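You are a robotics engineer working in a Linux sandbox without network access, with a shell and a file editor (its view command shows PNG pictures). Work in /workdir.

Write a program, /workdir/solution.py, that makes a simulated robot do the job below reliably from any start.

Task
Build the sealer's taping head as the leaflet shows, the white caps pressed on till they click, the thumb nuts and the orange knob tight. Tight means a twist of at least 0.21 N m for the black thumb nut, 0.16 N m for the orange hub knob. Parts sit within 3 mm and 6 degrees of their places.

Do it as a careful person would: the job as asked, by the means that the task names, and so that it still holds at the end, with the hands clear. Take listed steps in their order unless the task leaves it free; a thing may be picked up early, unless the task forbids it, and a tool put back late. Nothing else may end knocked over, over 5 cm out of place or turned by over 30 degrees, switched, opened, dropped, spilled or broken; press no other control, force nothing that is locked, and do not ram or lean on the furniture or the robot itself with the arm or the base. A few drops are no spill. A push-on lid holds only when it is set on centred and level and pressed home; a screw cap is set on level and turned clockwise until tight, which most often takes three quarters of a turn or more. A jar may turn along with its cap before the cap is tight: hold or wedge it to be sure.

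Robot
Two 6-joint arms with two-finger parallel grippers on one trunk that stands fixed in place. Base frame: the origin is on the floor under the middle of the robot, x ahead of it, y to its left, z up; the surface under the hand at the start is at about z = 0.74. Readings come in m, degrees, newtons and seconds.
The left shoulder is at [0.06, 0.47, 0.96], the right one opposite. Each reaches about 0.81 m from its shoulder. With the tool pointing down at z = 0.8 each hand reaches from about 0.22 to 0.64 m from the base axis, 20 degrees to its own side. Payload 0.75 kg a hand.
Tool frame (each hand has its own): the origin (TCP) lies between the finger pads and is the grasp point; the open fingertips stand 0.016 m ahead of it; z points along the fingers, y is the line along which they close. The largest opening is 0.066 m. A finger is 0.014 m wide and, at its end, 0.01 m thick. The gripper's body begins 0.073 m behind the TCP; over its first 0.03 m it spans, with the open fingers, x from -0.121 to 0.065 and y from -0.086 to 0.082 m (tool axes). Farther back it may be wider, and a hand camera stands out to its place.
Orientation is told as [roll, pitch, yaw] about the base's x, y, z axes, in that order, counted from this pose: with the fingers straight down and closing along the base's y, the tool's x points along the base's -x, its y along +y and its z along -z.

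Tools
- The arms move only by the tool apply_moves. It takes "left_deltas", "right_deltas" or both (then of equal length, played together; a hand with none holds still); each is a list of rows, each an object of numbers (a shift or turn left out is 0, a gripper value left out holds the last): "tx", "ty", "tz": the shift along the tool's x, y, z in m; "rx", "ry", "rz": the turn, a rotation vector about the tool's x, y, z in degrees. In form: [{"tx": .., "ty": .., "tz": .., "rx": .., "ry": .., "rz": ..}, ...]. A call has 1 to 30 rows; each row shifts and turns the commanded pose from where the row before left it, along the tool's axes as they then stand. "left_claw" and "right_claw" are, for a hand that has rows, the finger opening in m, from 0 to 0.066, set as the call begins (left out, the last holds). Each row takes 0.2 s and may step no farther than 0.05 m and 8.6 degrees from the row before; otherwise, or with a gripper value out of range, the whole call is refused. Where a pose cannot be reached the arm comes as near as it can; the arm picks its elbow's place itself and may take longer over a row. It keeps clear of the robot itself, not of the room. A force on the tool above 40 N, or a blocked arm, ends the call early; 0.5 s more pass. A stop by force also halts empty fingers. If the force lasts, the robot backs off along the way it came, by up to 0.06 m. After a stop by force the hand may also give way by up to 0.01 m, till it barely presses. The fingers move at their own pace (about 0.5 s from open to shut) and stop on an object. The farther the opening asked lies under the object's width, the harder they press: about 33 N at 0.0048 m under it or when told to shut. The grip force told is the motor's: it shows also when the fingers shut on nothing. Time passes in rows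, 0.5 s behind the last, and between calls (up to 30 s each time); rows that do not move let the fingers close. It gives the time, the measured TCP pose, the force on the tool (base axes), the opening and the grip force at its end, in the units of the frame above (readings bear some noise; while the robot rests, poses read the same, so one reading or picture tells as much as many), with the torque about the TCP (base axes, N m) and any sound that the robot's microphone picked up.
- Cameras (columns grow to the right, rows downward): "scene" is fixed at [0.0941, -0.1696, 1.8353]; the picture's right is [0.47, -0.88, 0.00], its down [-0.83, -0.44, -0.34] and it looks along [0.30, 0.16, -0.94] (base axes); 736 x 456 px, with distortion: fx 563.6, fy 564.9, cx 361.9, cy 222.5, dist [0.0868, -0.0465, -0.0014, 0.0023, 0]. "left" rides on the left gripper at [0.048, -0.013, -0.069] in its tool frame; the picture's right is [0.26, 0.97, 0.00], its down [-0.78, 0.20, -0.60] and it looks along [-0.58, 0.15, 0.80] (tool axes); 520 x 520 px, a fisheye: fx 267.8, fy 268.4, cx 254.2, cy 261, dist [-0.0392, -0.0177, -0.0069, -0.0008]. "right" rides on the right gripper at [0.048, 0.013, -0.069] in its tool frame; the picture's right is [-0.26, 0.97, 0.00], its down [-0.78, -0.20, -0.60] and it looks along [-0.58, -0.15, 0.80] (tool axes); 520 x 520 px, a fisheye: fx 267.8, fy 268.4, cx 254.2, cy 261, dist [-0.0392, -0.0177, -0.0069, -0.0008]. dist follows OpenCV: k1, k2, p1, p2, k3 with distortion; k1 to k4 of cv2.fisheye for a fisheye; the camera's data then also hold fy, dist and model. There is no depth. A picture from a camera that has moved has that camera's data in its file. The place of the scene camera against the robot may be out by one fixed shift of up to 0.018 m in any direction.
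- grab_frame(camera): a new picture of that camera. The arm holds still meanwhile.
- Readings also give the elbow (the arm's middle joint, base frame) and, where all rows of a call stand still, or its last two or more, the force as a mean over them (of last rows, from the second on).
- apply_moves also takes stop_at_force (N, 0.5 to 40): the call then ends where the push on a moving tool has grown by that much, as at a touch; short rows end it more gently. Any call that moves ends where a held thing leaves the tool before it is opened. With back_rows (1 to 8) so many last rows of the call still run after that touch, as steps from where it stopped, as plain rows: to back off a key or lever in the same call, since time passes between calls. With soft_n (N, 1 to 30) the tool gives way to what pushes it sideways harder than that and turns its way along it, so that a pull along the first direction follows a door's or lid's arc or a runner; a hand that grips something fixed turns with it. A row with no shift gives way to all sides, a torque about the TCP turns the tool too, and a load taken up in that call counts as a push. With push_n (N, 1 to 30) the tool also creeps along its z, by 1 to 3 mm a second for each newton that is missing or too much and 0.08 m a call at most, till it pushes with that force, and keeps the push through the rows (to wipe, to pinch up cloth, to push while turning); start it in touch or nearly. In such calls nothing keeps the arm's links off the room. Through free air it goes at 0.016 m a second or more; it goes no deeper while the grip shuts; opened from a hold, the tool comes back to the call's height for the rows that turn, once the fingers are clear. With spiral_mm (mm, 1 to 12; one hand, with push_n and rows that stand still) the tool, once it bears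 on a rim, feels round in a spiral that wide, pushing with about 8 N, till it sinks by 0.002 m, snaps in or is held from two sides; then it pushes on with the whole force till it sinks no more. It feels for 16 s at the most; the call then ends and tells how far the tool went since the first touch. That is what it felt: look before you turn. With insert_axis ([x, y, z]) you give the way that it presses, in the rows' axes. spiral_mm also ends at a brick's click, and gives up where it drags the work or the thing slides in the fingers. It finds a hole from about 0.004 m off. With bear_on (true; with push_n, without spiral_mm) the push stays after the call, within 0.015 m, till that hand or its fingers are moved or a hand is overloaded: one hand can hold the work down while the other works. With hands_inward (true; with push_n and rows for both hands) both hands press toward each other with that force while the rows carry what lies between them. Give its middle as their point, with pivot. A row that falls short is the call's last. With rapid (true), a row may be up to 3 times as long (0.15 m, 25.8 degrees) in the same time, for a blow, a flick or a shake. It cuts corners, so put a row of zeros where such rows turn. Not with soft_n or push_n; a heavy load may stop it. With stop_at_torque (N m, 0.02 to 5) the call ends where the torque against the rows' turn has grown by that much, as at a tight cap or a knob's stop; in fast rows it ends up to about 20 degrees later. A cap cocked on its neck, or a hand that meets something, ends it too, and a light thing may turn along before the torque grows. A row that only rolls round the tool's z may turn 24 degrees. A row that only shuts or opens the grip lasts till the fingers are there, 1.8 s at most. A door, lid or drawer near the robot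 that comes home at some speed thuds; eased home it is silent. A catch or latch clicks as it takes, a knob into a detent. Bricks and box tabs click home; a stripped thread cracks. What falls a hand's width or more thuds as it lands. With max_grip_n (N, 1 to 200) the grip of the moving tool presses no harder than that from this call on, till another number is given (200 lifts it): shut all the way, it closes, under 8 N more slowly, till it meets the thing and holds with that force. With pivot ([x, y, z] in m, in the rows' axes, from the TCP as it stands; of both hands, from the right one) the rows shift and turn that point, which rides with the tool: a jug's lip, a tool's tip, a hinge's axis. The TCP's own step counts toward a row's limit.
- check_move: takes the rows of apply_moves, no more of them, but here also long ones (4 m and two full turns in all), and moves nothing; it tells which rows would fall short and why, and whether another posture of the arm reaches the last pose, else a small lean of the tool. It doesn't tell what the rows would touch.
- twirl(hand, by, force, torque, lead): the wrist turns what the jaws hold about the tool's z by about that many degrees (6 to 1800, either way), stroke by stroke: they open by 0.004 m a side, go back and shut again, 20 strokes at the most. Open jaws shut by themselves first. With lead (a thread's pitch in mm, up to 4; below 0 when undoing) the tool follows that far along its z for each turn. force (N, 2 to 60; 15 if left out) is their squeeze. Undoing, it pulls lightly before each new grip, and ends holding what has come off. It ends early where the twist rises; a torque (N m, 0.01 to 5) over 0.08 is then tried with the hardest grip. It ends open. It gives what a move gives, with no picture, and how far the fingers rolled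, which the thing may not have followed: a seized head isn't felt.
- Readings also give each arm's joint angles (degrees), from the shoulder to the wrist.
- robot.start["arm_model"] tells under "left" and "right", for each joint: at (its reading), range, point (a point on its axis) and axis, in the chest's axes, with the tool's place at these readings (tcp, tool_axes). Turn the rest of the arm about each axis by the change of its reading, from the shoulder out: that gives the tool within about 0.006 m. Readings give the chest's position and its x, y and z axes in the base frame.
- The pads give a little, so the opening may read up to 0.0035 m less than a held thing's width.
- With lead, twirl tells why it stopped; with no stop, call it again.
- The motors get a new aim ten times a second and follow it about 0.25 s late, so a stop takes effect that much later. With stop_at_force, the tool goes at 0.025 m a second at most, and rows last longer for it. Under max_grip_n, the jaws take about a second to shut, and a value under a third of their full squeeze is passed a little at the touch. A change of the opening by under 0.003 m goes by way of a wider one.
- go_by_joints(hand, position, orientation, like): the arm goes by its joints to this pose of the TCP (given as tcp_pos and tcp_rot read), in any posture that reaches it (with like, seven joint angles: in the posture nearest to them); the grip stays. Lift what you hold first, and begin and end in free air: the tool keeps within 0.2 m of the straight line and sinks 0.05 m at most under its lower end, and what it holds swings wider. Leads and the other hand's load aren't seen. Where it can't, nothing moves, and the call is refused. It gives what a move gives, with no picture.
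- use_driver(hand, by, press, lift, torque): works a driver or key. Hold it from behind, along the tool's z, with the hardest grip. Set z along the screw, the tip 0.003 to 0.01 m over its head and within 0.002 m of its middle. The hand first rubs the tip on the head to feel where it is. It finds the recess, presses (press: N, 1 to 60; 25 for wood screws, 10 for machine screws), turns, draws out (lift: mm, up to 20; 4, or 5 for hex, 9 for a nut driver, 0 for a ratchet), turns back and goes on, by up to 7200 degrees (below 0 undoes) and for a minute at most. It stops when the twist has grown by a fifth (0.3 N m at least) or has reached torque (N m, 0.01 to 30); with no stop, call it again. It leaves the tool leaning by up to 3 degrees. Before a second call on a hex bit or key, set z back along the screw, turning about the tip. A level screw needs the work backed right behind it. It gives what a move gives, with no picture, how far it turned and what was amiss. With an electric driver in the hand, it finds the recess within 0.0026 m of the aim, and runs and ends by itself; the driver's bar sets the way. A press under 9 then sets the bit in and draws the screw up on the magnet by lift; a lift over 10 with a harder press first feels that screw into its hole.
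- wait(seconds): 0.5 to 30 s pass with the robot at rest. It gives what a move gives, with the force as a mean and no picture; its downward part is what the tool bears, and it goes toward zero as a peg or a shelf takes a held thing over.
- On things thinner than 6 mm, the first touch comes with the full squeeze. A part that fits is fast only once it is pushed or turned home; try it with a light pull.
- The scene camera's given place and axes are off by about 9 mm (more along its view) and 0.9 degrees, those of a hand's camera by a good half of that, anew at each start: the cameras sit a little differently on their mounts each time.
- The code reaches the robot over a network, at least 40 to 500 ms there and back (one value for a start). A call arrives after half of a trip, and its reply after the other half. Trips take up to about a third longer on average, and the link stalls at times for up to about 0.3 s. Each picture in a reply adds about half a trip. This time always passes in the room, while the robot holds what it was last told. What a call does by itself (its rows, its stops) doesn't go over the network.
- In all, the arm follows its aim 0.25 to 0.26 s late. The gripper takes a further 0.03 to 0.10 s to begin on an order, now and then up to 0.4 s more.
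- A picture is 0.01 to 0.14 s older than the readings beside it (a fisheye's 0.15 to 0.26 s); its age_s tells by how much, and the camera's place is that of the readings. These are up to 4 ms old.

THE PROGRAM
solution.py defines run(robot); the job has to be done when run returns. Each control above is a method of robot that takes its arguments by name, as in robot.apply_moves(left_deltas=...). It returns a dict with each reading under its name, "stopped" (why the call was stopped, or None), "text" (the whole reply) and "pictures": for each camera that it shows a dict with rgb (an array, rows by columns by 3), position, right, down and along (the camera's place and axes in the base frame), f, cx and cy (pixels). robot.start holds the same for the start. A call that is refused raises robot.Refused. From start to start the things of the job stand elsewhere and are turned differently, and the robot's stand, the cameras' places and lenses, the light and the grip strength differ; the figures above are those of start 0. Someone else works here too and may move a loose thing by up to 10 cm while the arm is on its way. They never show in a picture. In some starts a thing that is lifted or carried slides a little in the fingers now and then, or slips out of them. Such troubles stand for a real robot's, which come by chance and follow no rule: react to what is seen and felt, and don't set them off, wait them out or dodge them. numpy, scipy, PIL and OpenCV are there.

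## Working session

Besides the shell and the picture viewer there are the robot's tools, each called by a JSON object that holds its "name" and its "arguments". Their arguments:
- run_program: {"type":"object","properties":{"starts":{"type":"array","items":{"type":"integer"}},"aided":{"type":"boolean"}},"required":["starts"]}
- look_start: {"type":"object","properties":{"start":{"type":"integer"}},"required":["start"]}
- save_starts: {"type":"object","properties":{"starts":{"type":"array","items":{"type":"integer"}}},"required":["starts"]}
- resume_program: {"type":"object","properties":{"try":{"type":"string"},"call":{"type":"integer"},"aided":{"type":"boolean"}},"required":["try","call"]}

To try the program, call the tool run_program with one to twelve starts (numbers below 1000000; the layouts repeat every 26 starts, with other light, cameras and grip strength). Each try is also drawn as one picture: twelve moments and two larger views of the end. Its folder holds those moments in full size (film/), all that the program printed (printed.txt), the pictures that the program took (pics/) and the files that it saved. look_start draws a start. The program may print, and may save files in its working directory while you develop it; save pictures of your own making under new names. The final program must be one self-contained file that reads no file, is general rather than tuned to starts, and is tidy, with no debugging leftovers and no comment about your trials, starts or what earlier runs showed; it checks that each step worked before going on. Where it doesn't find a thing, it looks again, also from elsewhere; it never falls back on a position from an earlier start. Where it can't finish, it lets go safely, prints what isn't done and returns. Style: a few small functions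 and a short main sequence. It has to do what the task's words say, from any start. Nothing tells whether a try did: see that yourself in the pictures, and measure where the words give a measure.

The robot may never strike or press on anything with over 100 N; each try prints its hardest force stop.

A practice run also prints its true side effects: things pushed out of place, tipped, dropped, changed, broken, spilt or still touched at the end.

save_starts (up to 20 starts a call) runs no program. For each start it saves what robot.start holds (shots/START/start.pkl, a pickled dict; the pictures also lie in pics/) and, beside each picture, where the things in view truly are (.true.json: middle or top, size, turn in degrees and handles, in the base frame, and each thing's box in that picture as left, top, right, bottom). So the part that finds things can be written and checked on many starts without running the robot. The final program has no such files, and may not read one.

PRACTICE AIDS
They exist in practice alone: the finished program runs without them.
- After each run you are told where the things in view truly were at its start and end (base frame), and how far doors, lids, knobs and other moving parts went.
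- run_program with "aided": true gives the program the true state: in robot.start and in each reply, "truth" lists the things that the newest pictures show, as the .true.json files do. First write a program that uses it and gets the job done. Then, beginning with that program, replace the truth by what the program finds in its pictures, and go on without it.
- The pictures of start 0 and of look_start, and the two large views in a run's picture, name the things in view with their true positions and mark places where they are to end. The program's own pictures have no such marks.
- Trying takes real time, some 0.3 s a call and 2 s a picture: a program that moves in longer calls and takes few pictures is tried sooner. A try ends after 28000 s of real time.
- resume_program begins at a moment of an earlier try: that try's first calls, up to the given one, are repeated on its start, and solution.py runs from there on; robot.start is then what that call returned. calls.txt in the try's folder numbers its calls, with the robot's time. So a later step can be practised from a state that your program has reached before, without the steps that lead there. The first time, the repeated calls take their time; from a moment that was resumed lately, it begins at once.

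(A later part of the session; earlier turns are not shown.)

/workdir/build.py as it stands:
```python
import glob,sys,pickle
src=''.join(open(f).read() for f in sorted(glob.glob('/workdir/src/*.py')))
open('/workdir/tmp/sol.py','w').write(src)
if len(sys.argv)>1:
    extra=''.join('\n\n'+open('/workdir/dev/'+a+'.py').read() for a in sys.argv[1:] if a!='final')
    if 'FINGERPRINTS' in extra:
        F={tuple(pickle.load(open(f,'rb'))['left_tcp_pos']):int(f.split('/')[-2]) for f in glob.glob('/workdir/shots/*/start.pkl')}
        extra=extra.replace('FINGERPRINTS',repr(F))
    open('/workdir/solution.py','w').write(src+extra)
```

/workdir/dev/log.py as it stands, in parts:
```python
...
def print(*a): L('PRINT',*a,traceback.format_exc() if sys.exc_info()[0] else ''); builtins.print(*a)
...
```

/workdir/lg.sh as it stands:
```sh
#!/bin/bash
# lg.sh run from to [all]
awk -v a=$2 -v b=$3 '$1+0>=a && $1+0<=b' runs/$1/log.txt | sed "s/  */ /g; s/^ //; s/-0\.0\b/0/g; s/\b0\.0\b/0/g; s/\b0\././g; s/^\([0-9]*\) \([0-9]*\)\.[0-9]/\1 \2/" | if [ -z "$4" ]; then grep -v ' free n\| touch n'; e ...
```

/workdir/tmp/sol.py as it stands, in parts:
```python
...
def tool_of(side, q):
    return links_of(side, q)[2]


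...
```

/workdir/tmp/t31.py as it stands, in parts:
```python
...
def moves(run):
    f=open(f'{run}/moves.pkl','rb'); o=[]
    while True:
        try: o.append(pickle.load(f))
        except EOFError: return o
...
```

```bash
cd /workdir; python3 build.py; cat > tmp/tw2.py <<'E'
import sys,pickle,re,numpy as np
sys.path.insert(0,'/workdir/tmp'); import sol as S
def load(p):
    f=open(p,'rb'); o=[]
    while True:
        try: o.append(pickle.load(f))
        except EOFError: return o
for r in sys.argv[1:]:
    M={m['n']:m for m in load(f'runs/{r}/moves.pkl')}; last=None; rows=[]; grip=0
    for l in open(f'runs/{r}/log.txt'):
        w=l.split()
        if len(w)<3: continue
        if 'claw=0.0 ' in l: grip=float(w[w.index('grip')+1])
        if len(w)>3 and w[3]=='touch': last=(int(w[0]),np.array(re.findall(r'T\[(.*?)\]',l)[-1].split(),float))
        if w[2]=='stroke':
            m=M[last[0]]; z=S.tool_of(m['side'],m['q'])[:3,2]
            rows.append((w[3],w[4],last[1][2],-(last[1]@z),(m['aim']-m['q'])[5],np.degrees(np.arccos(-z[2])),m['ok'],grip))
        if rows and (w[2] in('DONE','EXP','ON')):
            print(r,w[3],'tilt %.0f grip %.0f'%(rows[-1][5],rows[-1][7]))
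            rows=rows[:2]+rows[2:][-19:]
            print('  n   ',' '.join('%4s'%(x[0][1:]+{'None':'i','26':'','200':'*'}[x[1]]) for x in rows))
            for k,name in((2,'Tz  '),(3,'Ttool'),(4,'wind')): print(' ',name[:4],' '.join('%4d'%round(100*x[k]) if x[6] else ' nan' for x in rows))
            rows=[]
E
python3 tmp/tw2.py 030_start129 025_start129 025_start126 019_start88
```

```text
030_start129 idle tilt 29 grip 20
  n      4i   4i   4i
  Tz      0   -2    4
  Ttoo   -5   -5   -2
  wind   46   83  -37
030_start129 run tilt 33 grip 20
  n       9    9    9    9    9    9    9    9    9    9    9    9    9    9    9    9    9    9    9    9    9
  Tz     19   13   17   18   14   14   17   15   17   13   15   15   15   17    9   20   30   35   35   33   34
  Ttoo    4   -6    3    7    7    0   -1    8   15   -2   -2   -4   -1   -1   -3    4   18   20   21   22   22
  wind   60   35   48   56   63   90   68   76   66   16   87   38   13   41   39   74  126   83  124  118  121
030_start129 short tilt 29 grip 20
  n      4*   4*   4*   4*   4*   4*
  Tz     14   10    5   10    6    8
  Ttoo   -3    0   -3    3   -4   -1
  wind   78  152   71   97   79   87
030_start129 stair4 tilt 29 grip 20
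  n      4*   4*   4*   4*   4*
  Tz      6   12  nan    8   12
  Ttoo   -1    2  nan   -4    5
  wind  131  165  nan   65  169
030_start129 stairL tilt 33 grip 20
  n      8*   8*   8*   8*
  Tz     20   19   20   18
  Ttoo    5    7    6    5
  wind   11   51   13   89
030_start129 long tilt 33 grip 20
  n      8*   8*   8*
  Tz     17   22   24
  Ttoo    4    8    9
  wind   72   83  111
025_start129 nut tilt 24 grip 20
  n      4i    8   4*   4*   4*   4*   4*   4*   4*   4*   4*   4*   4*   4*   4*   4*   4*   4*   4*   4*   4*
  Tz      1   11   16   13   15   14   16   16   15   15   14   13   16   18   14   12   17   11   13   14   15
  Ttoo   -2   -1    9    5    7    9    8    8    8   11    9    7   10   12    9    6   12    3    7    8    9
  wind   65   36  146  147  134  111  112  122  146  106   90  114   97  117  102   93  101   52   68  114   80
025_start129 nut tilt 1 grip 20
  n      4i   14   14   14   14   14   14   14   14   14   14   14   4*   4*   4*
  Tz      6    3    9   10   11    3    6   10   10    7    4   29   37   33   32
  Ttoo    6    3    9    9   11    4    6    9    9    7    5   29   37   32   32
  wind   85   47   54   67   64   89   65   86   56   33   55  161  172  163  152
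025_start129 nut tilt 1 grip 21
  n      4i   14   14   14   14   14   14   14   14   14   14   4*   4*   4*   4*   4*   4*   4*   4*   4*   4*
  Tz      1    9    4    7    7    7    8    5    4    9   23   21   18   21   20   17   18   23   18   22   26
  Ttoo    1    9    4    7    7    6    7    4    4    9   23   21   18   20   19   17   18   23   18   22   26
  wind   33   67   25   74   66   60   61   57   72   85  127   94  131   98   90  103  127  131  119  137  122
025_start129 knob tilt 31 grip 20
  n      4i    7    4    7    4    7    4    7    4    7    4    7    4    7    7    4    4    7    4    4    4
  Tz     -2   15    3   16    4   14    3   15    1   15    6   15    2   10   15    9    3   58   42   37   44
  Ttoo   -2    3    0    6    7   -5   -1   10    1   -1   -2   13    3   -5    4    5   -5   34   28   23   31
  wind    2   33   99   60   51   82   36   26   69   34   44   34   72   59   54  109   20  172  143   37  131
025_start126 nut tilt 2 grip 33
  n      4i   14   14   14   14   14   14   14   14   14   14   14   4*   4*   4*   4*
  Tz      0    5    3    4    6   10    1    3    4    6    9   38   28   27   24   26
  Ttoo    0    4    3    4    6   10    0    3    4    6   10   38   28   27   24   26
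  wind   41   26   50   57   67   83   35   72   19   29   56  166  103  146  132  109
025_start126 nut tilt 2 grip 33
  n      4i   14   14   14   14   14   14   14   14   14   14   14   14   4*   4*   4*
  Tz      6    4    8    5    1    7    4    3    4    4    3   17   31   51   44   44
  Ttoo    6    4    7    5    1    7    3    3    4    5    4   17   31   51   44   43
  wind   22   40   41   72   78   53   47   53   39   50   39   94  151  198  187  168
025_start126 nut tilt 3 grip 33
  n      4i   14   14   14   14   14   14   14   14   14   14   14   4*   4*   4*
  Tz      4    2    1    3    4    4    1   -1    6    4    3   32   52   43   38
  Ttoo    4    1    1   -2    1   -1   -2   -5    2   -1    1   31   51   41   38
  wind   -5   60   96   23   51   27   39   44    2   45   53  111  203  203  193
025_start126 knob tilt 41 grip 26
  n      4i    7    4    7    7    7    7    4    7    7    7    7    4    7    7    4    7    7    4    4    4
  Tz      0    9    3   11    9    7   17    3   10    8   13   18    5   14   17    3   10   16   28   21   23
  Ttoo   -2    5    2    2   -5  -12    4    8   -3   -2   -5    8    1   -2   -3    1  -12   -8    5    3    5
  wind   44   73  116   31   33   46   49  153   26   52   44    1   76   46   66  105  -21   -7  168  186  135
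019_start88 nut tilt 3 grip 24
  n      4i   14   14   14   14   14   4*   14   14   14   14   14   14   14   4*   4*   4*
  Tz      3    9   13    8    9  nan    6   10    8   10    8    9   10   47   50   48   51
  Ttoo    2    7    9   11    4  nan    6    3    3    5    3    6    5   45   48   46   49
  wind   17   45   45   65   19  nan   61   68   12   55   51   77   55  218  217  215  224
019_start88 nut tilt 4 grip 24
  n      4i   14   14   14   14   14   14   14   14   14   14   14   4*   4*   4*
  Tz      2    0    6    3   11    8    6    9    8    5    5   37   28   36   32
  Ttoo    2    2    9    4    9    7   10    6    6    5    5   38   28   35   31
  wind   58   62   47   45   44   76   26   55   75   54   45  190  164  152  158
019_start88 nut tilt 14 grip 24
  n      4i   10   10   10   10   10   10   10   10   10   10   10   10   10   10   10   10   4*   4*   4*
  Tz      4   14    9   15   18   12   10   12   15   14   11   16   10   14    8   14   55   45   46   45
  Ttoo    1    2    4   16    7    1    9    9    3    5    6    4   -1   13   -1    6   46   37   36   40
  wind   37   54   40   36   39   48   55   37   64   51   60   56   45   81   62   29  200  164  186  190
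```

```bash
cd /workdir; for r in $(ls runs | grep -E '^0(19|2[0-5])'); do awk -v r=${r#*start} '/TIGHTEN/{s=""} /stroke n/{v=$NF; v=(v=="nan"?"nan":sprintf("%d",v*100)); if($5=="None") s=s" idle"v; else if($4=="n4") s=s" *"v; else {s=s" "v; n=$4}} /DONE knob/{print r,n,s}' runs/$r/log.txt; done; echo; for r in 019_start78 025_start126 025_start128; do grep -A400 -m1 "ON nut" runs/$r/log.txt | grep -m11 "claw=0.0" | awk '{printf "%s ",$7}'; echo; done; sed -n 335,364p src/g_plan.py; grep -n "^def about" -A4 src/*.py; grep -n "^def poses" -A8 src/*.py
```

```text
78 n6  idle-6 11 *0 16 *8 *2 9 *2 9 *1 12 *4 *-2 13 *0 18 *0 16 *7 *1 13 *1 12 *4 *-1 13 *2 9 *-1 13 *1 8 9 *0 13 *3 55 *65 *48 *46
95 n8  idle2 12 12 9 13 16 15 17 *2 9 19 *4 15 12 11 11 13 14 12 6 11 35 *67 *56 *57
29 n7  idle-3 12 *7 *-1 9 12 *-1 8 13 *5 13 *5 9 11 11 12 *2 14 *3 10 16 *2 12 *5 14 *3 10 13 *2 47 *61 *61 *64
32 n5  idle12 21 14 21 19 23 17 12 9 14 19 15 12 14 16 11 16 15 17 15 15 27 *11 16 18 26 18 14 16 17 12 104 *35 *40 *32
41 n10  idle2 8 11 13 10 12 8 11 11 13 8 11 8 6 6 14 nan *53 *54 *51
51 n7  idle0 17 *7 11 18 *5 18 *2 13 16 *2 14 12 16 *2 16 *3 13 12 18 *3 11 19 *6 18 *4 14 12 57 *49 *56 *56
126 n7  idle0 9 16 *6 12 15 *3 6 11 9 19 *3 11 9 7 17 *3 10 8 13 18 *5 14 17 *3 10 16 *28 *21 *23
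128 n8  idle4 12 10 12 10 13 8 10 13 11 13 8 8 11 7 14 11 10 14 14 26 *34 *37 *34
129 n7  idle-2 15 *1 16 *4 18 *5 15 *2 15 *5 17 *3 15 *4 16 *3 16 *4 14 *3 15 *1 15 *6 15 *2 10 15 *9 *3 57 *42 *37 *44

26.7 26.8 26.2 27.0 26.5 26.6 26.4 26.8 26.4 26.8 26.3 
26.2 27.0 26.2 27.1 26.6 26.9 26.5 26.9 26.4 26.7 26.4 
26.2 27.0 26.3 26.9 26.9 26.7 27.1 26.5 27.0 26.1 26.9 


def touching(place, slant):
    """Tool poses, up to this slant, in which the lowest edge of the shut fingertips is at the place."""
    tools = grasps_of(Hold(0, [(0, 0, 0, 0, 0)], ALL_ROUND, slant, True))[0].reshape(-1, 4, 4)
    for tool in tools:
        tips = put(tool, finger_points(0))
        tool[:3, 3] += place - tips[tips[:, 2] < tips[:, 2].min() + 1].mean(0)
    return tools


def best_pose(arms, terrain, thing, tools, gap):
    """The arm, and the one of these tool poses, with which a thing is best gripped or touched where it is."""
    cost = grasp_costs(arms, terrain, thing, tools, 30, [gap])[0]
    if np.isinf(cost.min()):
        raise Mishap(f'the hands cannot get at the {thing.kind}')
    arm, *k = np.unravel_index(cost.argmin(), cost.shape)
    return arms[arm], tools[tuple(k)]


def best_stroke(arms, terrain, screw, hold, gap):
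    """The arm and the tool poses, a spin apart, with which a screw is best turned clockwise in strokes."""
    grasps, extra = grasps_of(hold)
    cost = grasp_costs(arms, terrain, screw, raised(screw.T @ grasps, -1), 25, [gap])[0] + extra
    counts = np.arange(1, 15)[:, None, None, None]
    cost = np.cumsum([np.roll(cost, k, -1) for k in range(len(counts))], 0) / counts + 12 / np.maximum(counts - 1.5, .01)
    if np.isinf(cost[2:].min()):
        raise Unfinished(f'the hands cannot turn the {screw.kind}')
    last, arm, way, k = np.unravel_index(cost.argmin(), cost.shape)
    return arms[arm], screw.T @ grasps[way, (k - np.arange(last + 1)) % len(hold.spins)]
src/e_kinematics.py:17:def about(axis, degrees):
src/e_kinematics.py-18-    """Turns about one of the axes 0, 1, 2, for any array of angles."""
src/e_kinematics.py-19-    angle, i, j = np.radians(degrees), (axis + 1) % 3, (axis + 2) % 3
src/e_kinematics.py-20-    rots = np.zeros(np.shape(angle) + (3, 3))
src/e_kinematics.py-21-    rots[..., axis, axis], rots[..., i, i], rots[..., j, j] = 1, np.cos(angle), np.cos(angle)
src/e_kinematics.py:10:def poses(places, rots):
src/e_kinematics.py-11-    places, rots = np.asarray(places), np.asarray(rots)
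src/e_kinematics.py-12-    T = np.zeros(np.broadcast_shapes(places.shape[:-1], rots.shape[:-2]) + (4, 4))
src/e_kinematics.py-13-    T[..., :3, :3], T[..., :3, 3], T[..., 3, 3] = rots, places, 1
src/e_kinematics.py-14-    return T
src/e_kinematics.py-15-
src/e_kinematics.py-16-
src/e_kinematics.py-17-def about(axis, degrees):
src/e_kinematics.py-18-    """Turns about one of the axes 0, 1, 2, for any array of angles."""
```

```bash
cd /workdir; grep -E "MOVE|MISHAP|DONE|ON |stock|SEARCH|stopped|heard|RECOVER|planned" runs/030_start129/log.txt | awk '$1<715' | cut -c1-230
```

```text
  63  173.8 stock 22s 24 board(530 -425 754 t0L s0.38) leaflet(844 -99 874 t60 s0.42) cover(539 347 774 t0L s0.60) roll(631 -13 764 t0L s0.51) hub(652 -204 772 t0L s0.39) black arm(447 135 773 t0L s0.51) blue arm(606 146 773 t0L s
  63  173.8 MOVE tube(458 -265 781 t0L s0.52) right cost 1.6 open 34 tilt 35>35 tcp [-1.3 1.3 52.1] final [518.7 33.9 756.0]
  77  230.3  SLIP_ON 3 [-0.8 -0.2 74.0]
  93  275.5   call push_n=8 spiral_mm=3 gap 14.4 grip 20.2 F[9.0 8.9 1.6] T[-0.19 0.16 0.10] the right tool went since the first touch: [0.002, 0.0033, -0.0082] | stopped in row 2 (right hand): it sank and bears again, or is held 
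 100  288.8  SLIP_ON 4 [-0.3 -0.9 75.0]
 121  338.0   call push_n=8 spiral_mm=3 gap 14.3 grip 19.9 F[0.7 -0.6 5.4] T[-0.08 0.15 0.17] the right tool went since the first touch: [0.0019, 0.0021, -0.0017] | stopped in row 2 (right hand): it sank and bears again, or is hel
 123  341.7   call  gap 14.3 grip 20.0 F[-1.3 -4.1 6.5] T[0.03 0.09 0.14] stopped in row 6 (right hand): the force on the tool passed its limit at 47 N
 132  357.6  SLIP_ON 6 [0.2 -0.8 73.2]
 148  391.6  SEARCH_NEAR
 160  429.6 stock 2s 24 tube(490 313 748 t90L s0.41)
 160  429.6 NOT ON tube
 160  429.6 MOVE tube(544 -397 780 t0L s0.45) right cost 1.6 open 34 tilt 35>35 tcp [-0.5 -1.7 52.1] final [518.7 33.9 756.0]
 177  476.3  SLIP_ON 3 [-0.4 0.7 76.2]
 187  504.4   call push_n=8 spiral_mm=3 gap 14.3 grip 20.3 F[3.1 1.9 3.3] T[0.16 -0.07 -0.01] the right tool went since the first touch: [-0.0002, -0.0003, -0.0218] | stopped in row 2 (right hand): it sank and bears again, or is h
 200  528.6  SLIP_ON 4 [1.2 0.2 77.5]
 218  564.8  SLIP_ON 6 [0.8 0.5 75.0]
 236  600.3 MISHAP the tube did not go onto its post < put_on < carry_out < fit_part < run < <module>
 236  600.3  RECOVER
 242  619.8 DONE tube
 242  619.8 MOVE tube(404 -591 770 t0L s0.42) right cost 0.0 open 34 tilt 0>0 tcp [1.4 -1.4 42.0] final [518.0 -234.1 756.0]
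 262  667.8  SLIP_ON 3 [0.8 -0.7 78.1]
 273  689.8 DONE tube
 273  689.8 MOVE cover(539 347 774 t0L s0.60) left cost 1.0 open 40 tilt -0>0 tcp [9.5 1.9 24.0] via [380.0 480.0 740.0]
 290  734.7 MOVE link(489 242 762 t0L s0.47) left cost 3.0 open 36 tilt -0>-0 tcp [-2.0 0.0 18.0] via [368.0 232.0 740.0]
 305  768.6 MOVE tube(490 313 748 t90L s0.41) left cost 0.8 open 0 tilt -0>-0 tcp [-26.9 -0.5 28.4] via [517.4 255.3 748.0]
 319  796.1  SEARCH_NEAR
 330  822.8 stock 2s 24 tube(490 -4 764 t90L s0.38)
 330  822.8 MOVE tube(490 -4 764 t90L s0.38) right cost 3.3 open 0 tilt -20>-20 tcp [-27.9 0.0 29.9] via [471.1 -71.9 763.8]
 347  867.1  SEARCH_NEAR
 359  899.8 stock 2s 24 tube(490 -3 764 t90L s0.48)
 359  899.8 MOVE tube(490 -3 764 t90L s0.48) right cost 2.8 open 0 tilt -20>-20 tcp [-27.9 0.0 29.9] via [472.2 -56.2 764.2]
 369  926.0  SEARCH_NEAR
 381  959.3 stock 2s 24 tube(490 -3 764 t90L s0.47)
 381  959.3 MOVE tube(490 -3 764 t90L s0.47) right cost 2.8 open 0 tilt -20>-20 tcp [-27.9 0.0 29.9] via [472.0 -56.3 764.5]
 395  991.0  SEARCH_NEAR
 407 1024.0 stock 2s 24 tube(491 -1 764 t90L s0.47)
 407 1024.0 MOVE tube(491 -1 764 t90L s0.47) right cost 2.9 open 0 tilt -20>-20 tcp [-27.9 0.0 29.9] via [472.8 -54.7 764.1]
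 424 1061.7  SEARCH_NEAR
 436 1094.8 stock 2s 24 tube(491 -3 764 t90L s0.47)
 436 1094.8 MOVE tube(491 -3 764 t90L s0.47) right cost 3.2 open 0 tilt -20>-20 tcp [-27.9 0.0 29.9] via [472.8 -71.8 764.0]
 443 1114.3 MISHAP something is in the way of the fingers at the tube < approach < carry_out < fit_part < run < <module>
 443 1114.3  RECOVER
 443 1114.3  SEARCH_NEAR
 455 1147.8 stock 2s 24 tube(491 -4 764 t90L s0.45)
 455 1147.8 MOVE tube(491 -4 764 t90L s0.45) right cost 3.5 open 0 tilt 20>20 tcp [-29.0 1.8 32.1] via [472.7 -57.3 764.3]
 469 1179.6  SEARCH_NEAR
 480 1207.5 stock 2s 24 tube(488 -20 764 t90L s0.48)
 480 1207.5 MOVE tube(488 -20 764 t90L s0.48) right cost 1.6 open 0 tilt 10>10 tcp [-27.7 -0.5 33.3] via [447.4 -82.5 764.3]
 492 1236.5  SEARCH_NEAR
 503 1262.7 stock 2s 24 tube(483 -27 764 t90L s0.48)
 503 1262.7 MOVE tube(483 -27 764 t90L s0.48) right cost 1.4 open 0 tilt 15>15 tcp [-28.6 -2.8 33.3] via [450.2 -77.3 764.2]
 521 1298.1  SEARCH_NEAR
 532 1324.9 stock 2s 24 tube(478 -33 764 t90L s0.47)
 532 1324.9 MOVE tube(478 -33 764 t90L s0.47) right cost 9.0 open 34 tilt 10>10 tcp [-11.2 0.0 54.9] via [409.8 14.9 747.9]
 541 1351.3   call  gap 0.1 grip 15.9 F[-10.0 -13.2 0.2] T[0.20 -0.19 0.01] stopped in row 10 (right hand): the held thing left the tool
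 542 1352.5 MISHAP the tube slipped out of the fingers < send < follow < travel < go < put_down
 542 1352.5  RECOVER
 543 1354.0  SEARCH_NEAR
 553 1379.0 stock 2s 24 tube(458 -44 764 t90L s0.45)
 553 1379.0 MOVE tube(458 -44 764 t90L s0.45) right cost 2.3 open 0 tilt 10>10 tcp [-27.7 -1.4 33.1] via [470.0 -67.5 764.3]
 565 1406.0  SEARCH_NEAR
 576 1432.5 stock 2s 24 tube(477 -38 764 t90L s0.47)
 576 1432.5 MOVE tube(477 -38 764 t90L s0.47) right cost 6.6 open 23 tilt -30>60 tcp [-10.3 0.0 54.2] final [441.4 -87.9 756.0]
 590 1475.3  SLIP_ON 3 [-0.3 1.3 74.7]
 601 1499.2 DONE tube
 601 1499.2 MOVE roll(631 -13 764 t0L s0.51) right cost 17.6 open 42 tilt 50>50 tcp [13.1 -44.1 48.5] via [360.0 40.0 740.0]
 629 1613.6 MOVE cover(379 480 757 t0L s1.00) left cost 14.7 open 40 tilt 50>50 tcp [8.7 1.3 28.1] final [480.4 -100.0 816.0]
 645 1661.7  SLIP_ON 3 [1.4 0.9 14.1]
 676 1737.1 MISHAP the hand is held up < follow < slide < rise < put_on < carry_out
 676 1737.1  RECOVER
 681 1755.3 DONE cover
 681 1755.3 MOVE nut(366 -136 748 t0L s0.59) right cost 1.8 open 45 tilt 35>35 tcp [-5.2 0.0 22.0] final [518.7 33.9 820.0]
 703 1803.2 ON nut
```

```bash
cd /workdir; cat tmp/mock.py; cat tmp/ed1.py
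```

```text
"""Control-flow smoke test of solution.py (dev build) with a kinematic mock robot and stubbed vision."""
import sys,os,pickle,glob,random; sys.path.insert(0,'/workdir'); os.makedirs('/tmp/mock',exist_ok=True); os.chdir('/tmp/mock'); os.system('rm -f /tmp/mock/*')
import solution as S, numpy as np
from solution import pose,turn,spin,DOWN,Rotation,inv
run=sys.argv[1]; fail=float(sys.argv[2]) if len(sys.argv)>2 else 0; random.seed(int(sys.argv[3]) if len(sys.argv)>3 else 0)
st=pickle.load(open('/workdir/shots/%s/start.pkl'%run.split('start')[1],'rb'))
class R:
    class Refused(Exception): pass
    def __init__(s): s.start=st; s.cmd={}; s.q={}; s.gap={'left':66,'right':66}; s.t=0; s.want=None; s.turns=0; s.r=dict(st)
    def out(s,h,**k):
        a=S.joints_of(h,s.cmd[h]); f=S.friction(h,a); s.q[h]=np.clip(s.q.get(h,a),a+f[0],a+f[1]); T=S.tool_of(h,s.q[h]); s.t+=1; s.T=T
        s.r.update({h+'_tcp_pos':T[:3,3]/1000,h+'_tcp_rot':Rotation.from_matrix(T[:3,:3]@DOWN).as_euler('xyz',degrees=True),h+'_finger_gap':s.gap[h]/1000,h+'_force':[0,0,0],h+'_torque':[0,0,0],'time':s.t,'stopped':None,'text':''}); s.r.update(k); return dict(s.r)
    def go_by_joints(s,hand,position,orientation,like=None): s.cmd[hand]=pose(1000*np.array(position),turn('xyz',orientation)@DOWN); return s.out(hand)
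    def grab_frame(s,camera):
        r=s.out(camera); T=s.T@arms[camera].told_mount; p=dict(st['pictures'][camera]); p.update(position=T[:3,3]/1000,right=T[:3,0],down=T[:3,1],along=T[:3,2]); r['pictures']={camera:p}; return r
    def apply_moves(s,**k):
        h='left' if 'left_deltas' in k else 'right'; rows=k[h+'_deltas']; assert 1<=len(rows)<=30; extra={}
        for r in rows:
            t=np.array([r.get(n,0) for n in('tx','ty','tz')]); w=np.array([r.get(n,0) for n in('rx','ry','rz')]); assert S.length(t)<=.05 and S.length(w)<=8.6
            s.cmd[h]=s.cmd[h]@pose(1000*t,spin(w))
        if h+'_claw' in k: s.gap[h]=k[h+'_claw']*1000 or (s.want or 0); s.want=None
        names=[f.name for f in S.traceback.extract_stack()]
        if 'is_held_down' in names: extra[h+'_force']=[0,0,-15]
        if 'press_home' in names and 'push' in names: extra['text']='heard: snap'
        if 'turn_once' in names and s.gap[h]<36 and len(rows)>2:
            s.turns+=1
            if s.turns%8 in(3,4,5,6,7): extra[h+'_torque']=[0,0,.5]
        if 'tighten' in names and not getattr(s,'pp',0): s.pp=1; extra['text']='heard: pop'
        if random.random()<fail:
            if random.random()<.5: extra['stopped']='force'
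            elif arms[h].held: s.gap[h]=0
        s.t+=.2*len(rows)
        return s.out(h,**extra)
robot=R(); bench,_=S.load_state(sorted(glob.glob('/workdir/runs/%s/state*.pkl'%run))[0],robot); arms={a.side:a for a in bench.arms}
S.Arm.popped=False
for a in bench.arms: a.jump(S.joints_of(a.side,a.home))
S.align=lambda look,frame,spread,reach:(np.eye(4),np.zeros(6),np.eye(6)); S.support=lambda *a:(.6,200)
S.wrap(S.Arm,'grasp',lambda arm,kind,*a:setattr(robot,'want',S.HOLDS[kind].width))
lost=[]; S.wrap(S.Bench,'relocate',lambda b,t:lost.append(t))
def ts(views,scene,*a):
    while lost:
        t=lost.pop(); scene.append(S.Thing(t.kind,S.resting(t.kind,bench.spots(t)(S.levelled(t.T))[0],S.levelled(t.T))))
S.take_stock=ts; S.Bench.survey=lambda s:None; S.Bench=lambda r:bench; S.Dev.limit=1e9
src=open('/workdir/src/k_main.py').read(); exec(src[src.index('def run('):],S.__dict__); S.run(robot); print('calls',S.Dev.calls)
import re
def sub(f,a,b,n=1):
    p='/workdir/src/'+f; s=open(p).read(); assert s.count(a)>=1,(f,a); assert n!=1 or s.count(a)==1,(f,a,s.count(a)); open(p,'w').write(s.replace(a,b))
def between(f,a,b,new):
    p='/workdir/src/'+f; s=open(p).read(); i=s.index(a); j=s.index(b,i); open(p,'w').write(s[:i]+new+s[j:])
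```

```bash
cd /workdir; W=175 ./lg.sh 030_start129 70 242 all | grep -v "cam v" | head -190
```

```text
70 213 r touch n3 to [457.0 -263.3 804.0] miss [-.1 -1.3 -.3][-.1 0 -.2] F[-4.3 -3.7 3.2] T[-.21 .11 -.18]
71 214 call right_claw=0 max_grip_n=200 gap 15.1 grip 20.3 F[-2.5 -3.0 3.6] T[-.11 .09 -.18] 
71 214 AIM_AT
73 223 r free n29 to [518.7 33.9 853.7] miss [-1.6 -1.0 -3.2][-.6 .1 0] F[-12.7 -12.6 -1.2] T[.06 -.10 -.03]
74 223 fit tube v74 moved [2.0 .3 .7][.1 2.7 .1] sup .25/117 at [516.6 31.7 878.5] 
75 227 r free n4 to [518.7 33.9 839.7] miss [-1.2 .6 4.2][0 -.2 .4] F[15.8 17.1 -1.9] T[-.24 .21 .04]
76 227 fit tube v76 moved [.9 .2 .4][.1 0 -.2] sup .22/114 at [517.4 34.1 872.8] 
77 230 r touch n3 to [518.7 33.9 831.7] miss [-.8 -.2 -1.7][-.3 -.1 .2] F[2.1 2.7 3.6] T[-.21 .22 .08]
77 230 SLIP_ON 3 [-.8 -.2 74.0]
78 232 r free n1 to [518.7 33.9 830.0] miss [-.9 -.1 -2.3][-.3 0 0] F[-14.8 -14.1 .1] T[-.06 -.05 .03]
79 234 r free n1 to [518.7 33.9 831.7] miss [-.1 .4 -.6][.3 .3 .1] F[-.6 -.4 -7.0] T[.13 -.19 -.08]
79 234 lined .8 [-.1 .4 -.6]
80 236 r touch n4 to [518.5 34.4 821.7] miss [0 1.1 3.3][.2 .2 -.2] F[-10.8 -9.6 5.2] T[-.16 .07 .02]
81 238 r free n1 to [518.6 35.5 831.0] miss [.9 -.2 -.3][-.2 -.5 .1] F[-1.2 .2 -7.4] T[.16 -.15 -.05]
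82 240 r free n1 to [518.2 34.3 830.6] miss [0 1.1 2.0][0 -.1 0] F[13.7 13.0 -3.1] T[.16 -.16 -.03]
83 242 r free n1 to [518.2 34.3 832.6] miss [-.4 .8 .4][.1 0 -.2] F[11.9 12.8 -4.3] T[.20 -.20 -.05]
84 243 r free n1 to [518.2 34.3 833.0] miss [.1 .6 2.2][.1 0 -.1] F[.9 1.3 -5.3] T[-.12 .05 .01]
84 243 lined .8 [.1 .6 3.5]
85 246 r touch n5 to [518.3 34.9 821.7] miss [-.1 -.7 -1.5][.1 .3 0] F[2.5 3.0 4.2] T[-.20 .19 .11]
85 246 -> True [-.5 .3 64.2] F[2.5 3.0 4.2] T[-.20 .19 .11]
85 246 LOWER
86 248 r touch n4 to [518.2 34.2 804.2] miss [.1 -.2 5.6][.3 -.2 0] F[.4 -1.4 9.1] T[-.28 .26 .08]
87 250 r touch n4 to [518.3 33.9 793.8] miss [-.4 -.6 0][0 .2 -.1] F[2.7 3.6 4.4] T[-.17 .17 .05]
88 252 r touch n4 to [517.9 33.3 777.9] miss [-.8 -1.1 .1][0 -.1 -.1] F[3.5 3.4 2.9] T[-.21 .13 .04]
89 254 r touch n4 to [517.0 32.2 762.0] miss [1.1 1.9 9.9][.6 -.3 .1] F[-2.1 -2.8 8.6] T[-.24 .22 .06]
90 256 r touch n4 to [518.1 34.1 755.9] miss [1.4 2.7 13.3][.8 -.4 -.1] F[-1.0 -1.9 11.4] T[-.26 .27 .12]
91 258 r touch n3 to [519.5 36.8 755.0] miss [1.1 2.1 11.6][.7 -.1 -.1] F[-10.1 -10.2 11.9] T[-.21 .25 .06]
92 260 r touch n3 to [520.6 39.0 755.0] miss [.8 1.2 10.5][.6 -.3 0] F[.2 -.8 10.9] T[-.29 .20 .09]
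93 275 call push_n=8 spiral_mm=3 gap 14.4 grip 20.2 F[9.0 8.9 1.6] T[-.19 .16 .10] the right tool went since the first touch: [.002, .0033, -.0082] | stopped in row 2 (right h
93 275 . []
94 276 lowered [4.6 9.5 1.4] for 0 F[-7.6 -7.5 -1.6] T[.17 -.17 -.05]
95 279 r free n3 to [523.3 43.5 782.4] miss [.7 -.2 .9][-.3 0 0] F[.2 -.1 -6.4] T[.18 -.09 -.03]
95 279 AIM_AT
96 282 r free n9 to [518.7 33.9 853.7] miss [.1 -.2 2.0][.3 -.2 -.2] F[.4 1.1 -5.9] T[.17 -.23 -.08]
97 282 fit tube v97 moved [.9 -.6 -.8][-.4 3.1 .4] sup .35/117 at [518.6 31.8 885.6] 
98 286 r free n4 to [518.7 33.9 839.7] miss [.3 -.6 .2][-.2 .1 .1] F[15.6 14.7 -2.7] T[-.22 .15 .05]
99 286 fit tube v99 moved [.1 0 -.1][-.1 -.1 .1] sup .34/116 at [519.4 33.1 869.3] 
100 288 r touch n2 to [518.7 33.9 831.7] miss [-.3 -.9 -.7][-.1 .2 0] F[.6 .2 5.3] T[-.28 .24 .07]
100 288 SLIP_ON 4 [-.3 -.9 75.0]
101 290 r free n1 to [518.7 33.9 831.0] miss [-.4 1.3 .2][-.1 -.2 0] F[-11.9 -13.3 .5] T[-.02 .09 .04]
102 292 r free n1 to [518.7 33.9 831.2] miss [-.4 1.4 -.2][.2 -.2 .1] F[2.4 3.2 6.1] T[.24 -.15 -.08]
103 294 r free n1 to [518.7 33.9 831.0] miss [-1.5 -.1 0][-.2 .3 .2] F[-13.6 -13.1 .5] T[.19 -.18 -.06]
104 295 r free n1 to [518.7 33.9 831.0] miss [-.8 -.4 -.1][-.1 .4 .1] F[-3.9 -3.3 4.4] T[-.30 .21 .11]
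105 297 r free n1 to [518.7 33.9 831.0] miss [1.4 .9 0][.4 -.1 -.3] F[6.4 5.6 7.5] T[-.25 .34 .06]
105 297 lined .8 [1.4 .9 -.8]
106 299 r touch n4 to [520.0 34.8 821.7] miss [3.9 3.8 9.3][1.3 -1.2 -.4] F[9.1 7.4 11.1] T[-.32 .30 .04]
107 302 r free n1 to [524.0 38.6 837.0] miss [-1.9 -.1 .8][.1 .2 -.2] F[-.2 -1.6 -6.8] T[.22 -.18 -.11]
108 304 r free n1 to [518.2 34.3 831.7] miss [-.6 .6 2.9][.6 -.1 -.3] F[-5.9 -5.5 .6] T[.19 -.16 -.09]
109 305 r free n1 to [518.2 34.3 834.2] miss [-1.7 -.3 -1.3][-.1 .2 0] F[-13.8 -12.5 -.9] T[.23 -.16 -.12]
110 307 r free n1 to [518.2 34.3 832.9] miss [-.9 .1 -1.7][-.1 .2 .2] F[-12.8 -13.5 -.5] T[.14 -.09 -.07]
110 307 lined .8 [-.9 .1 -.5]
111 310 r touch n4 to [517.4 34.5 821.7] miss [3.8 3.3 9.2][1.3 -.7 -.6] F[5.5 6.8 13.0] T[-.29 .32 .07]
112 312 r free n1 to [521.2 37.7 836.9] miss [2.3 1.2 4.2][.2 -.4 0] F[-1.1 -.6 -5.7] T[.18 -.19 -.09]
113 313 r free n1 to [518.8 33.1 831.7] miss [-.2 -.8 1.4][-.1 .2 -.3] F[9.9 10.6 -3.7] T[.19 -.15 -.07]
113 313 lined .8 [-.2 -.8 1.4]
114 316 r touch n4 to [518.6 32.3 821.7] miss [1.2 -2.9 -7.6][-.7 0 -.1] F[-.9 -.6 3.0] T[-.14 .17 .01]
114 316 -> True [1.0 -4.6 58.1] F[-.9 -.6 3.0] T[-.14 .17 .01]
114 316 LOWER
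115 318 r touch n4 to [519.7 29.4 798.1] miss [0 -2.0 -6.8][-.5 .1 0] F[-3.8 -4.0 4.0] T[-.22 .21 .07]
116 320 r touch n4 to [519.7 27.3 775.3] miss [2.9 4.3 10.8][1.1 -1.0 -.1] F[-5.4 -3.3 12.9] T[-.23 .34 .16]
117 322 r touch n4 to [522.6 31.6 770.1] miss [6.0 2.9 12.8][1.3 -1.2 -.5] F[-3.9 -3.1 11.8] T[-.22 .26 .12]
118 324 r touch n4 to [528.6 34.5 766.9] miss [5.9 2.2 12.5][1.3 -1.2 -.5] F[-3.6 -3.8 11.2] T[-.22 .30 .04]
119 326 r touch n4 to [534.5 36.8 763.4] miss [4.9 2.9 12.3][1.2 -1.3 -.5] F[7.4 5.2 9.2] T[-.12 .33 .04]
120 328 r touch n4 to [539.4 39.7 759.7] miss [3.9 2.9 14.4][1.0 -.9 -.5] F[-4.3 -4.9 13.0] T[-.19 .46 .19]
121 338 call push_n=8 spiral_mm=3 gap 14.3 grip 19.9 F[.7 -.6 5.4] T[-.08 .15 .17] the right tool went since the first touch: [.0019, .0021, -.0017] | stopped in row 2 (right 
121 338 . []
123 341 call gap 14.3 grip 20.0 F[-1.3 -4.1 6.5] T[.03 .09 .14] stopped in row 6 (right hand): the force on the tool passed its limit at 47 N
123 341 . ['stops so far: 1, the hardest at 47 N']
124 342 r touch n4 to [545.1 44.2 756.3] miss [-.1 .2 16.0][0 .1 .3] F[-5.0 -4.4 1.7] T[.11 -.09 .00]
124 342 lowered [26.3 10.6 16.3] for 0 F[-5.0 -4.4 1.7] T[.11 -.09 .00]
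125 345 r free n3 to [545.0 44.4 797.3] miss [-.5 1.4 5.7][.1 .2 .2] F[1.3 1.7 -5.8] T[.06 -.06 -.03]
125 345 AIM_AT
126 348 r free n8 to [518.7 33.9 853.7] miss [2.3 .8 2.0][.1 -.5 -.3] F[2.9 3.1 -5.1] T[.15 -.22 -.07]
127 348 fit tube v127 moved [0 -.3 0][.6 2.0 -3.1] sup .23/122 at [522.2 33.4 885.7] 
128 352 r free n4 to [518.7 33.9 839.7] miss [-.1 -.6 1.9][0 -.3 -.1] F[12.1 12.6 -3.2] T[-.20 .17 .05]
129 352 fit tube v129 moved [-.4 0 .2][0 1.5 0] sup .26/113 at [518.9 33.1 871.2] 
130 354 r free n2 to [518.7 33.9 839.7] miss [1.0 .1 1.1][-.2 -.2 .1] F[13.4 14.8 -2.5] T[-.22 .20 .11]
131 354 fit tube v131 moved [0 0 .3][0 .4 0] sup .25/112 at [520.1 34.1 870.0] 
132 357 r touch n2 to [518.7 33.9 831.7] miss [.2 -.8 -2.5][-.1 .2 -.2] F[1.8 2.5 4.5] T[-.25 .20 .09]
132 357 SLIP_ON 6 [.2 -.8 73.2]
133 359 r free n1 to [518.7 33.9 829.7] miss [-1.5 -.2 -2.1][0 .4 .2] F[3.8 2.7 4.0] T[-.22 .19 .11]
134 361 r free n1 to [518.7 33.9 831.7] miss [.1 .9 3.3][.4 -.4 .2] F[6.1 5.4 -4.2] T[-.03 .10 -.01]
135 363 r free n1 to [518.7 33.9 834.2] miss [-.5 -.5 -.1][.1 0 -.2] F[-12.1 -10.2 .1] T[.16 -.21 -.13]
135 363 lined .8 [-.5 -.5 2.4]
136 366 r touch n5 to [518.2 33.4 821.7] miss [-1.0 -1.0 -2.7][0 -.4 -.1] F[2.7 1.6 4.4] T[-.21 .22 .10]
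136 366 -> True [-1.5 -1.5 63.0] F[2.7 1.6 4.4] T[-.21 .22 .10]
136 366 LOWER
137 367 r touch n4 to [517.2 32.4 803.0] miss [-1.0 -.1 -1.9][0 0 .1] F[.4 .8 3.6] T[-.26 .20 .11]
138 369 r touch n4 to [516.2 32.3 785.1] miss [-.7 -.8 -2.9][0 0 .1] F[1.2 1.6 3.3] T[-.17 .24 .16]
139 371 r touch n4 to [515.5 31.5 766.2] miss [-.9 -.7 -2.0][-.1 0 .1] F[1.8 1.4 4.0] T[-.20 .23 .13]
140 373 r touch n2 to [514.6 30.8 755.0] miss [1.2 .8 1.2][.2 -.5 -.1] F[-7.5 -7.6 4.9] T[-.20 .20 .16]
140 373 lowered [-2.9 -2.3 .2] for 0 F[-7.5 -7.6 4.9] T[-.20 .20 .16]
141 375 EXAMINE
142 376 r free n4 to [516.7 33.8 865.2] miss [.6 1.2 1.0][.2 -.2 .1] F[1.9 2.2 -5.8] T[.14 -.20 -.10]
143 381 r free n11 to [491.8 4.3 920.0] miss [.7 -1.9 1.0][.1 -.3 -.5] F[-15.2 -17.0 -3.2] T[.25 -.15 .02]
144 381 fit tube v144 moved [-.7 -.5 8.8][1.6 -2.6 0] sup .16/133 at [520.5 32.3 794.6] 
145 386 r free n10 to [476.2 -116.7 920.0] miss [-3.9 -2.8 -5.3][-.4 1.0 .2] F[13.4 12.3 -.2] T[-.02 .05 -.06]
147 391 r free n11 to [572.7 -67.6 920.0] miss [1.4 -.9 -1.7][-.1 -.2 -.1] F[-18.8 -13.7 -3.5] T[.19 -.20 -.01]
148 391 fit tube v148 moved [3.5 -.7 47.2][.8 3.4 0] sup .18/105 at [518.4 39.3 833.0] 
148 391 SEARCH_NEAR
150 400 r free n25 to [300.0 -560.0 1020.0] miss [-3.9 2.7 -2.0][.4 .8 .1] F[7.9 -1.5 1.2] T[-.13 -.24 .02]
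151 407 l free n25 to [489.7 61.5 920.0] miss [-2.0 -1.6 1.8][.1 0 .1] F[-13.5 11.9 -1.9] T[.14 .06 .01]
153 412 l free n10 to [465.4 181.1 920.0] miss [2.1 1.8 -1.2][0 0 .1] F[13.2 -8.0 .5] T[.01 .08 .00]
155 417 l free n11 to [572.7 134.3 920.0] miss [-.8 1.0 2.1][0 -.3 0] F[-16.8 9.9 -3.4] T[-.12 -.20 .04]
157 424 l free n19 to [369.0 79.7 920.0] miss [.5 .9 1.2][.1 0 0] F[9.3 -10.5 -.6] T[-.13 -.03 -.02]
159 429 l free n11 to [421.1 -25.1 920.0] miss [.2 -.7 1.4][-.4 .1 -.1] F[-8.8 12.8 -1.6] T[-.16 -.17 .00]
160 429 stock 2s 24 tube(490 313 748 t90L s0.41)
160 429 NOT ON tube
160 429 MOVE tube(544 -397 780 t0L s0.45) right cost 1.6 open 34 tilt 35>35 tcp [-.5 -1.7 52.1] final [518.7 33.9 756.0]
162 442 l free n29 to [300.0 560.0 1020.0] miss [-1.0 -.6 .3][-.1 .3 -.1] F[7.8 1.6 2.9] T[.09 -.15 .05]
163 448 r free n19 to [543.9 -398.3 897.8] miss [2.4 -1.8 -1.7][-.4 -.5 -.3] F[-11.6 .7 1.7] T[.03 .28 .19]
164 448 fit tube v164 moved [.2 -.2 .3][0 -.1 0] sup .52/141 at [544.5 -396.8 779.8] 
165 451 r free n4 to [544.1 -398.5 840.2] miss [2.4 -.9 -1.1][-.2 -.3 .3] F[2.7 -1.5 3.8] T[.07 .19 .18]
166 451 fit tube v166 moved [0 -.1 .1][.1 0 0] sup .49/135 at [544.6 -396.9 779.9] 
167 453 r free n1 to [544.1 -398.6 839.0] miss [1.4 1.2 -.4][-.2 -.2 .3] F[6.7 -.5 -2.9] T[-.04 -.10 -.05]
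168 456 r touch n3 to [545.0 -397.8 826.5] miss [-1.7 -.2 -.5][.2 .2 -.1] F[.6 -.7 3.6] T[.08 .23 .20]
169 458 r touch n3 to [544.5 -398.2 814.3] miss [2.2 -1.3 3.1][-.1 -.4 -.2] F[-10.1 1.2 3.3] T[.09 .00 -.02]
170 460 r touch n4 to [544.1 -398.6 802.2] miss [.7 -.7 -.2][-.1 .1 -.2] F[1.9 -1.4 3.7] T[.12 .22 .20]
171 461 call right_claw=0 max_grip_n=200 gap 15.0 grip 19.7 F[2.7 -1.4 5.8] T[.00 .26 .18] 
171 461 AIM_AT
173 470 r free n26 to [518.7 33.9 853.7] miss [-.5 3.5 5.1][.4 -.4 0] F[2.9 2.6 2.1] T[-.22 .13 .02]
174 470 fit tube v174 moved [-1.0 0 .3][-.2 .3 .6] sup .46/118 at [518.7 38.3 888.2] 
175 473 r free n5 to [518.7 33.9 839.7] miss [-1.7 .1 -1.6][.1 .2 -.2] F[3.4 4.3 3.0] T[-.28 .17 .07]
176 473 fit tube v176 moved [-.2 -.1 .2][0 .3 0] sup .46/120 at [517.6 34.0 867.1] 
177 476 r touch n2 to [518.7 33.9 831.7] miss [-.4 .7 .5][.1 .3 0] F[3.6 4.5 3.9] T[-.20 .17 .03]
177 476 SLIP_ON 3 [-.4 .7 76.2]
178 478 r free n1 to [518.7 33.9 832.2] miss [-.1 -.6 2.2][.3 -.3 0] F[16.9 17.1 -1.8] T[-.18 .32 .03]
178 478 lined .8 [-.1 -.6 2.7]
179 481 r touch n5 to [518.6 33.3 821.7] miss [.4 1.1 3.8][0 .2 .1] F[1.5 2.4 3.6] T[-.24 .23 .06]
180 483 r free n1 to [518.9 34.4 831.5] miss [-1.6 -1.2 -2.9][-.6 .3 .3] F[-.2 -.2 -6.6] T[.25 -.21 -.02]
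181 484 r free n1 to [518.2 34.3 831.7] miss [-.2 -.8 .2][-.3 0 .1] F[10.8 10.1 -3.4] T[.00 .07 .03]
182 486 r free n1 to [518.2 34.3 831.9] miss [-.5 -.2 1.1][-.1 .1 .1] F[4.9 5.2 -4.3] T[.10 -.23 -.04]
182 486 lined .8 [-.5 -.2 1.3]
183 489 r touch n4 to [517.7 34.1 821.7] miss [.6 1.3 -.1][-.2 0 .4] F[-3.6 -4.9 2.3] T[-.21 .25 .07]
183 489 -> True [-.4 1.5 65.6] F[-3.6 -4.9 2.3] T[-.21 .25 .07]
183 489 LOWER
184 491 r touch n4 to [518.3 35.4 805.6] miss [1.3 2.8 5.6][.2 -.5 .2] F[-4.8 -5.3 3.0] T[-.09 .05 .09]
185 493 r touch n4 to [519.6 38.2 795.2] miss [2.8 2.6 13.8][.8 -.6 -.2] F[-2.9 -5.3 12.8] T[-.23 .34 .04]
186 495 r touch n4 to [522.4 40.8 793.0] miss [1.5 3.1 14.2][.7 -.2 -.1] F[-15.0 -16.7 12.3] T[-.14 .40 .03]
187 504 call push_n=8 spiral_mm=3 gap 14.3 grip 20.3 F[3.1 1.9 3.3] T[.16 -.07 -.01] the right tool went since the first touch: [-.0002, -.0003, -.0218] | stopped in row 2 (ri
187 504 . ['stops so far: 1, the hardest at 47 N']
189 507 r touch n4 to [523.1 42.8 769.5] miss [.6 .1 7.5][.1 0 -.2] F[-5.5 -7.7 10.3] T[-.12 .30 .09]
190 509 r touch n4 to [523.7 42.9 761.0] miss [0 -1.1 3.5][-.3 .1 .1] F[-4.4 -5.7 8.1] T[-.12 .22 .06]
191 511 r touch n2 to [523.7 41.8 755.0] miss [0 .1 3.7][.2 -.1 -.1] F[.4 -.2 5.3] T[-.17 .26 .08]
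192 512 r touch n1 to [523.8 41.9 755.0] miss [-.1 .3 2.3][0 0 0] F[-3.4 -3.2 5.4] T[-.16 .27 .10]
192 512 lowered [5.0 8.2 1.3] for 0 F[-3.4 -3.2 5.4] T[-.16 .27 .10]
193 515 r free n3 to [523.7 42.2 782.3] miss [-1.5 -.9 -3.6][-.3 .1 .1] F[.8 1.3 -7.4] T[.27 -.23 -.09]
193 515 AIM_AT
194 518 r free n8 to [518.7 33.9 853.7] miss [.5 .4 0][-.2 .2 0] F[.4 1.2 -6.0] T[.17 -.21 -.01]
195 518 fit tube v195 moved [-.3 0 -4.6][0 8.3 0] sup .43/93 at [517.9 30.4 887.1] 
196 523 r free n9 to [518.7 33.9 839.7] miss [1.8 .7 6.7][0 -.6 .3] F[14.2 15.4 -2.3] T[-.20 .21 .12]
197 523 fit tube v197 moved [-.1 -.1 0][0 .3 .1] sup .43/90 at [520.9 34.6 875.9] 
198 526 r free n2 to [518.7 33.9 839.7] miss [1.3 .2 -1.7][.2 .1 0] F[-5.8 -4.1 2.0] T[-.03 -.06 -.03]
199 526 fit tube v199 moved [-.1 0 .1][0 .2 0] sup .42/88 at [520.6 34.2 867.3] 
200 528 r touch n2 to [518.7 33.9 831.7] miss [1.2 .2 1.8][.1 0 -.2] F[2.9 1.4 3.9] T[-.24 .23 .10]
200 528 SLIP_ON 4 [1.2 .2 77.5]
201 530 r free n1 to [518.7 33.9 833.5] miss [-1.8 -.4 .5][.2 -.3 .2] F[11.7 10.9 -4.0] T[.03 -.03 -.05]
202 532 r free n1 to [518.7 33.9 834.0] miss [-1.8 -2.0 -2.6][.2 .2 -.3] F[-10.6 -8.6 1.5] T[.13 -.22 -.12]
203 534 r free n1 to [518.7 33.9 831.4] miss [-.9 -1.7 -1.7][.1 .2 -.2] F[-12.8 -10.8 1.2] T[.16 -.15 -.10]
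204 536 r free n1 to [518.7 33.9 829.7] miss [-.7 -.1 -2.2][-.3 .1 .2] F[-12.8 -11.3 .1] T[.09 -.21 -.10]
205 538 r free n1 to [518.7 33.9 831.7] miss [-1.7 -.5 -3.4][-.1 .3 0] F[12.4 14.3 -3.5] T[-.21 .19 .10]
205 538 lined .8 [-1.7 -.5 -3.4]
206 540 r touch n3 to [517.0 33.4 821.7] miss [1.2 .4 -.9][0 -.1 -.3] F[-7.3 -5.9 3.8] T[-.25 .21 .08]
206 540 -> True [-.4 -.1 64.8] F[-7.3 -5.9 3.8] T[-.25 .21 .08]
206 540 LOWER
207 542 r touch n4 to [518.2 33.9 804.8] miss [2.3 3.0 5.4][.8 -.3 -.5] F[-6.7 -4.9 6.9] T[-.29 .39 .09]
208 544 r touch n4 to [520.5 36.9 794.2] miss [1.7 2.7 3.1][.4 -.3 -.1] F[-1.3 .8 4.1] T[-.19 .24 .12]
209 546 r touch n4 to [522.2 39.6 781.4] miss [.7 1.4 5.4][.4 -.1 0] F[-6.4 -3.8 7.7] T[-.23 .29 .14]
210 548 r touch n4 to [522.9 41.0 770.8] miss [-.5 -.4 .2][-.3 .1 .1] F[-14.3 -12.7 7.7] T[-.15 .18 .14]
211 550 r touch n4 to [522.4 40.6 755.0] miss [-.2 -.1 3.0][-.1 .1 .2] F[-19.4 -16.6 8.9] T[-.11 .08 .10]
212 552 r touch n1 to [522.2 40.5 755.0] miss [.1 .3 2.9][0 0 .1] F[-20.8 -18.6 12.0] T[-.14 .09 .14]
212 552 lowered [3.6 6.9 1.9] for 0 F[-20.8 -18.6 12.0] T[-.14 .09 .14]
213 554 r free n3 to [522.3 40.8 782.9] miss [-1.0 -1.8 -5.1][-.4 .7 -.2] F[2.2 4.0 -8.1] T[.26 -.23 -.15]
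213 554 AIM_AT
214 558 r free n8 to [518.7 33.9 853.7] miss [5.1 -.2 4.6][.5 -.6 -.2] F[12.5 12.8 -3.5] T[.15 -.16 -.09]
215 558 fit tube v215 moved [2.3 0 -2.5][0 6.8 .1] sup .43/82 at [521.7 29.4 888.2] 
216 561 r free n7 to [518.7 33.9 839.7] miss [4.4 -.4 5.5][.2 -.4 -.7] F[12.6 10.9 -4.8] T[-.16 .14 .15]
217 561 fit tube v217 moved [.4 0 -.8][0 -1.4 -.1] sup .44/83 at [523.1 32.8 874.6] 
218 564 r touch n3 to [518.7 33.9 831.7] miss [.8 .5 -.7][-.2 -.2 0] F[-10.8 -10.8 2.2] T[.18 -.20 -.17]
218 564 SLIP_ON 6 [.8 .5 75.0]
219 566 r free n1 to [518.7 33.9 831.0] miss [-1.7 0 -1.2][.1 .1 .2] F[13.0 12.7 -4.8] T[-.18 .19 .19]
220 568 r free n1 to [518.7 33.9 829.8] miss [1.4 .1 1.8][0 -.2 -.3] F[-11.3 -9.9 2.4] T[-.02 .01 -.01]
221 570 r free n1 to [518.7 33.9 831.6] miss [-.9 -.4 -2.4][-.2 .4 0] F[1.6 2.0 .4] T[.11 -.25 -.06]
222 572 r free n1 to [518.7 33.9 829.7] miss [-.4 -1.3 -1.8][-.3 .3 -.4] F[3.5 1.8 1.9] T[-.06 .22 .15]
223 574 r free n1 to [518.7 33.9 831.7] miss [0 .6 .6][.1 .1 -.1] F[-1.1 .6 -6.6] T[.09 -.13 -.09]
223 574 lined .8 [0 .6 .6]
224 576 r touch n4 to [518.7 34.5 821.7] miss [2.0 2.7 8.9][1.1 -.4 -.5] F[1.9 1.2 6.7] T[-.25 .30 .17]
225 578 r free n1 to [520.8 37.2 836.6] miss [-.2 -.6 -1.8][-.2 0 .2] F[-.9 .5 -6.5] T[.13 -.17 -.12]
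226 580 r free n1 to [518.2 34.3 834.2] miss [2.6 .8 4.2][.7 -.5 -.5] F[7.3 5.7 -6.5] T[.12 -.15 -.15]
227 582 r free n1 to [518.2 34.3 831.7] miss [.4 .6 2.8][.1 -.3 .4] F[-5.7 -5.0 2.2] T[.10 -.10 -.12]
```

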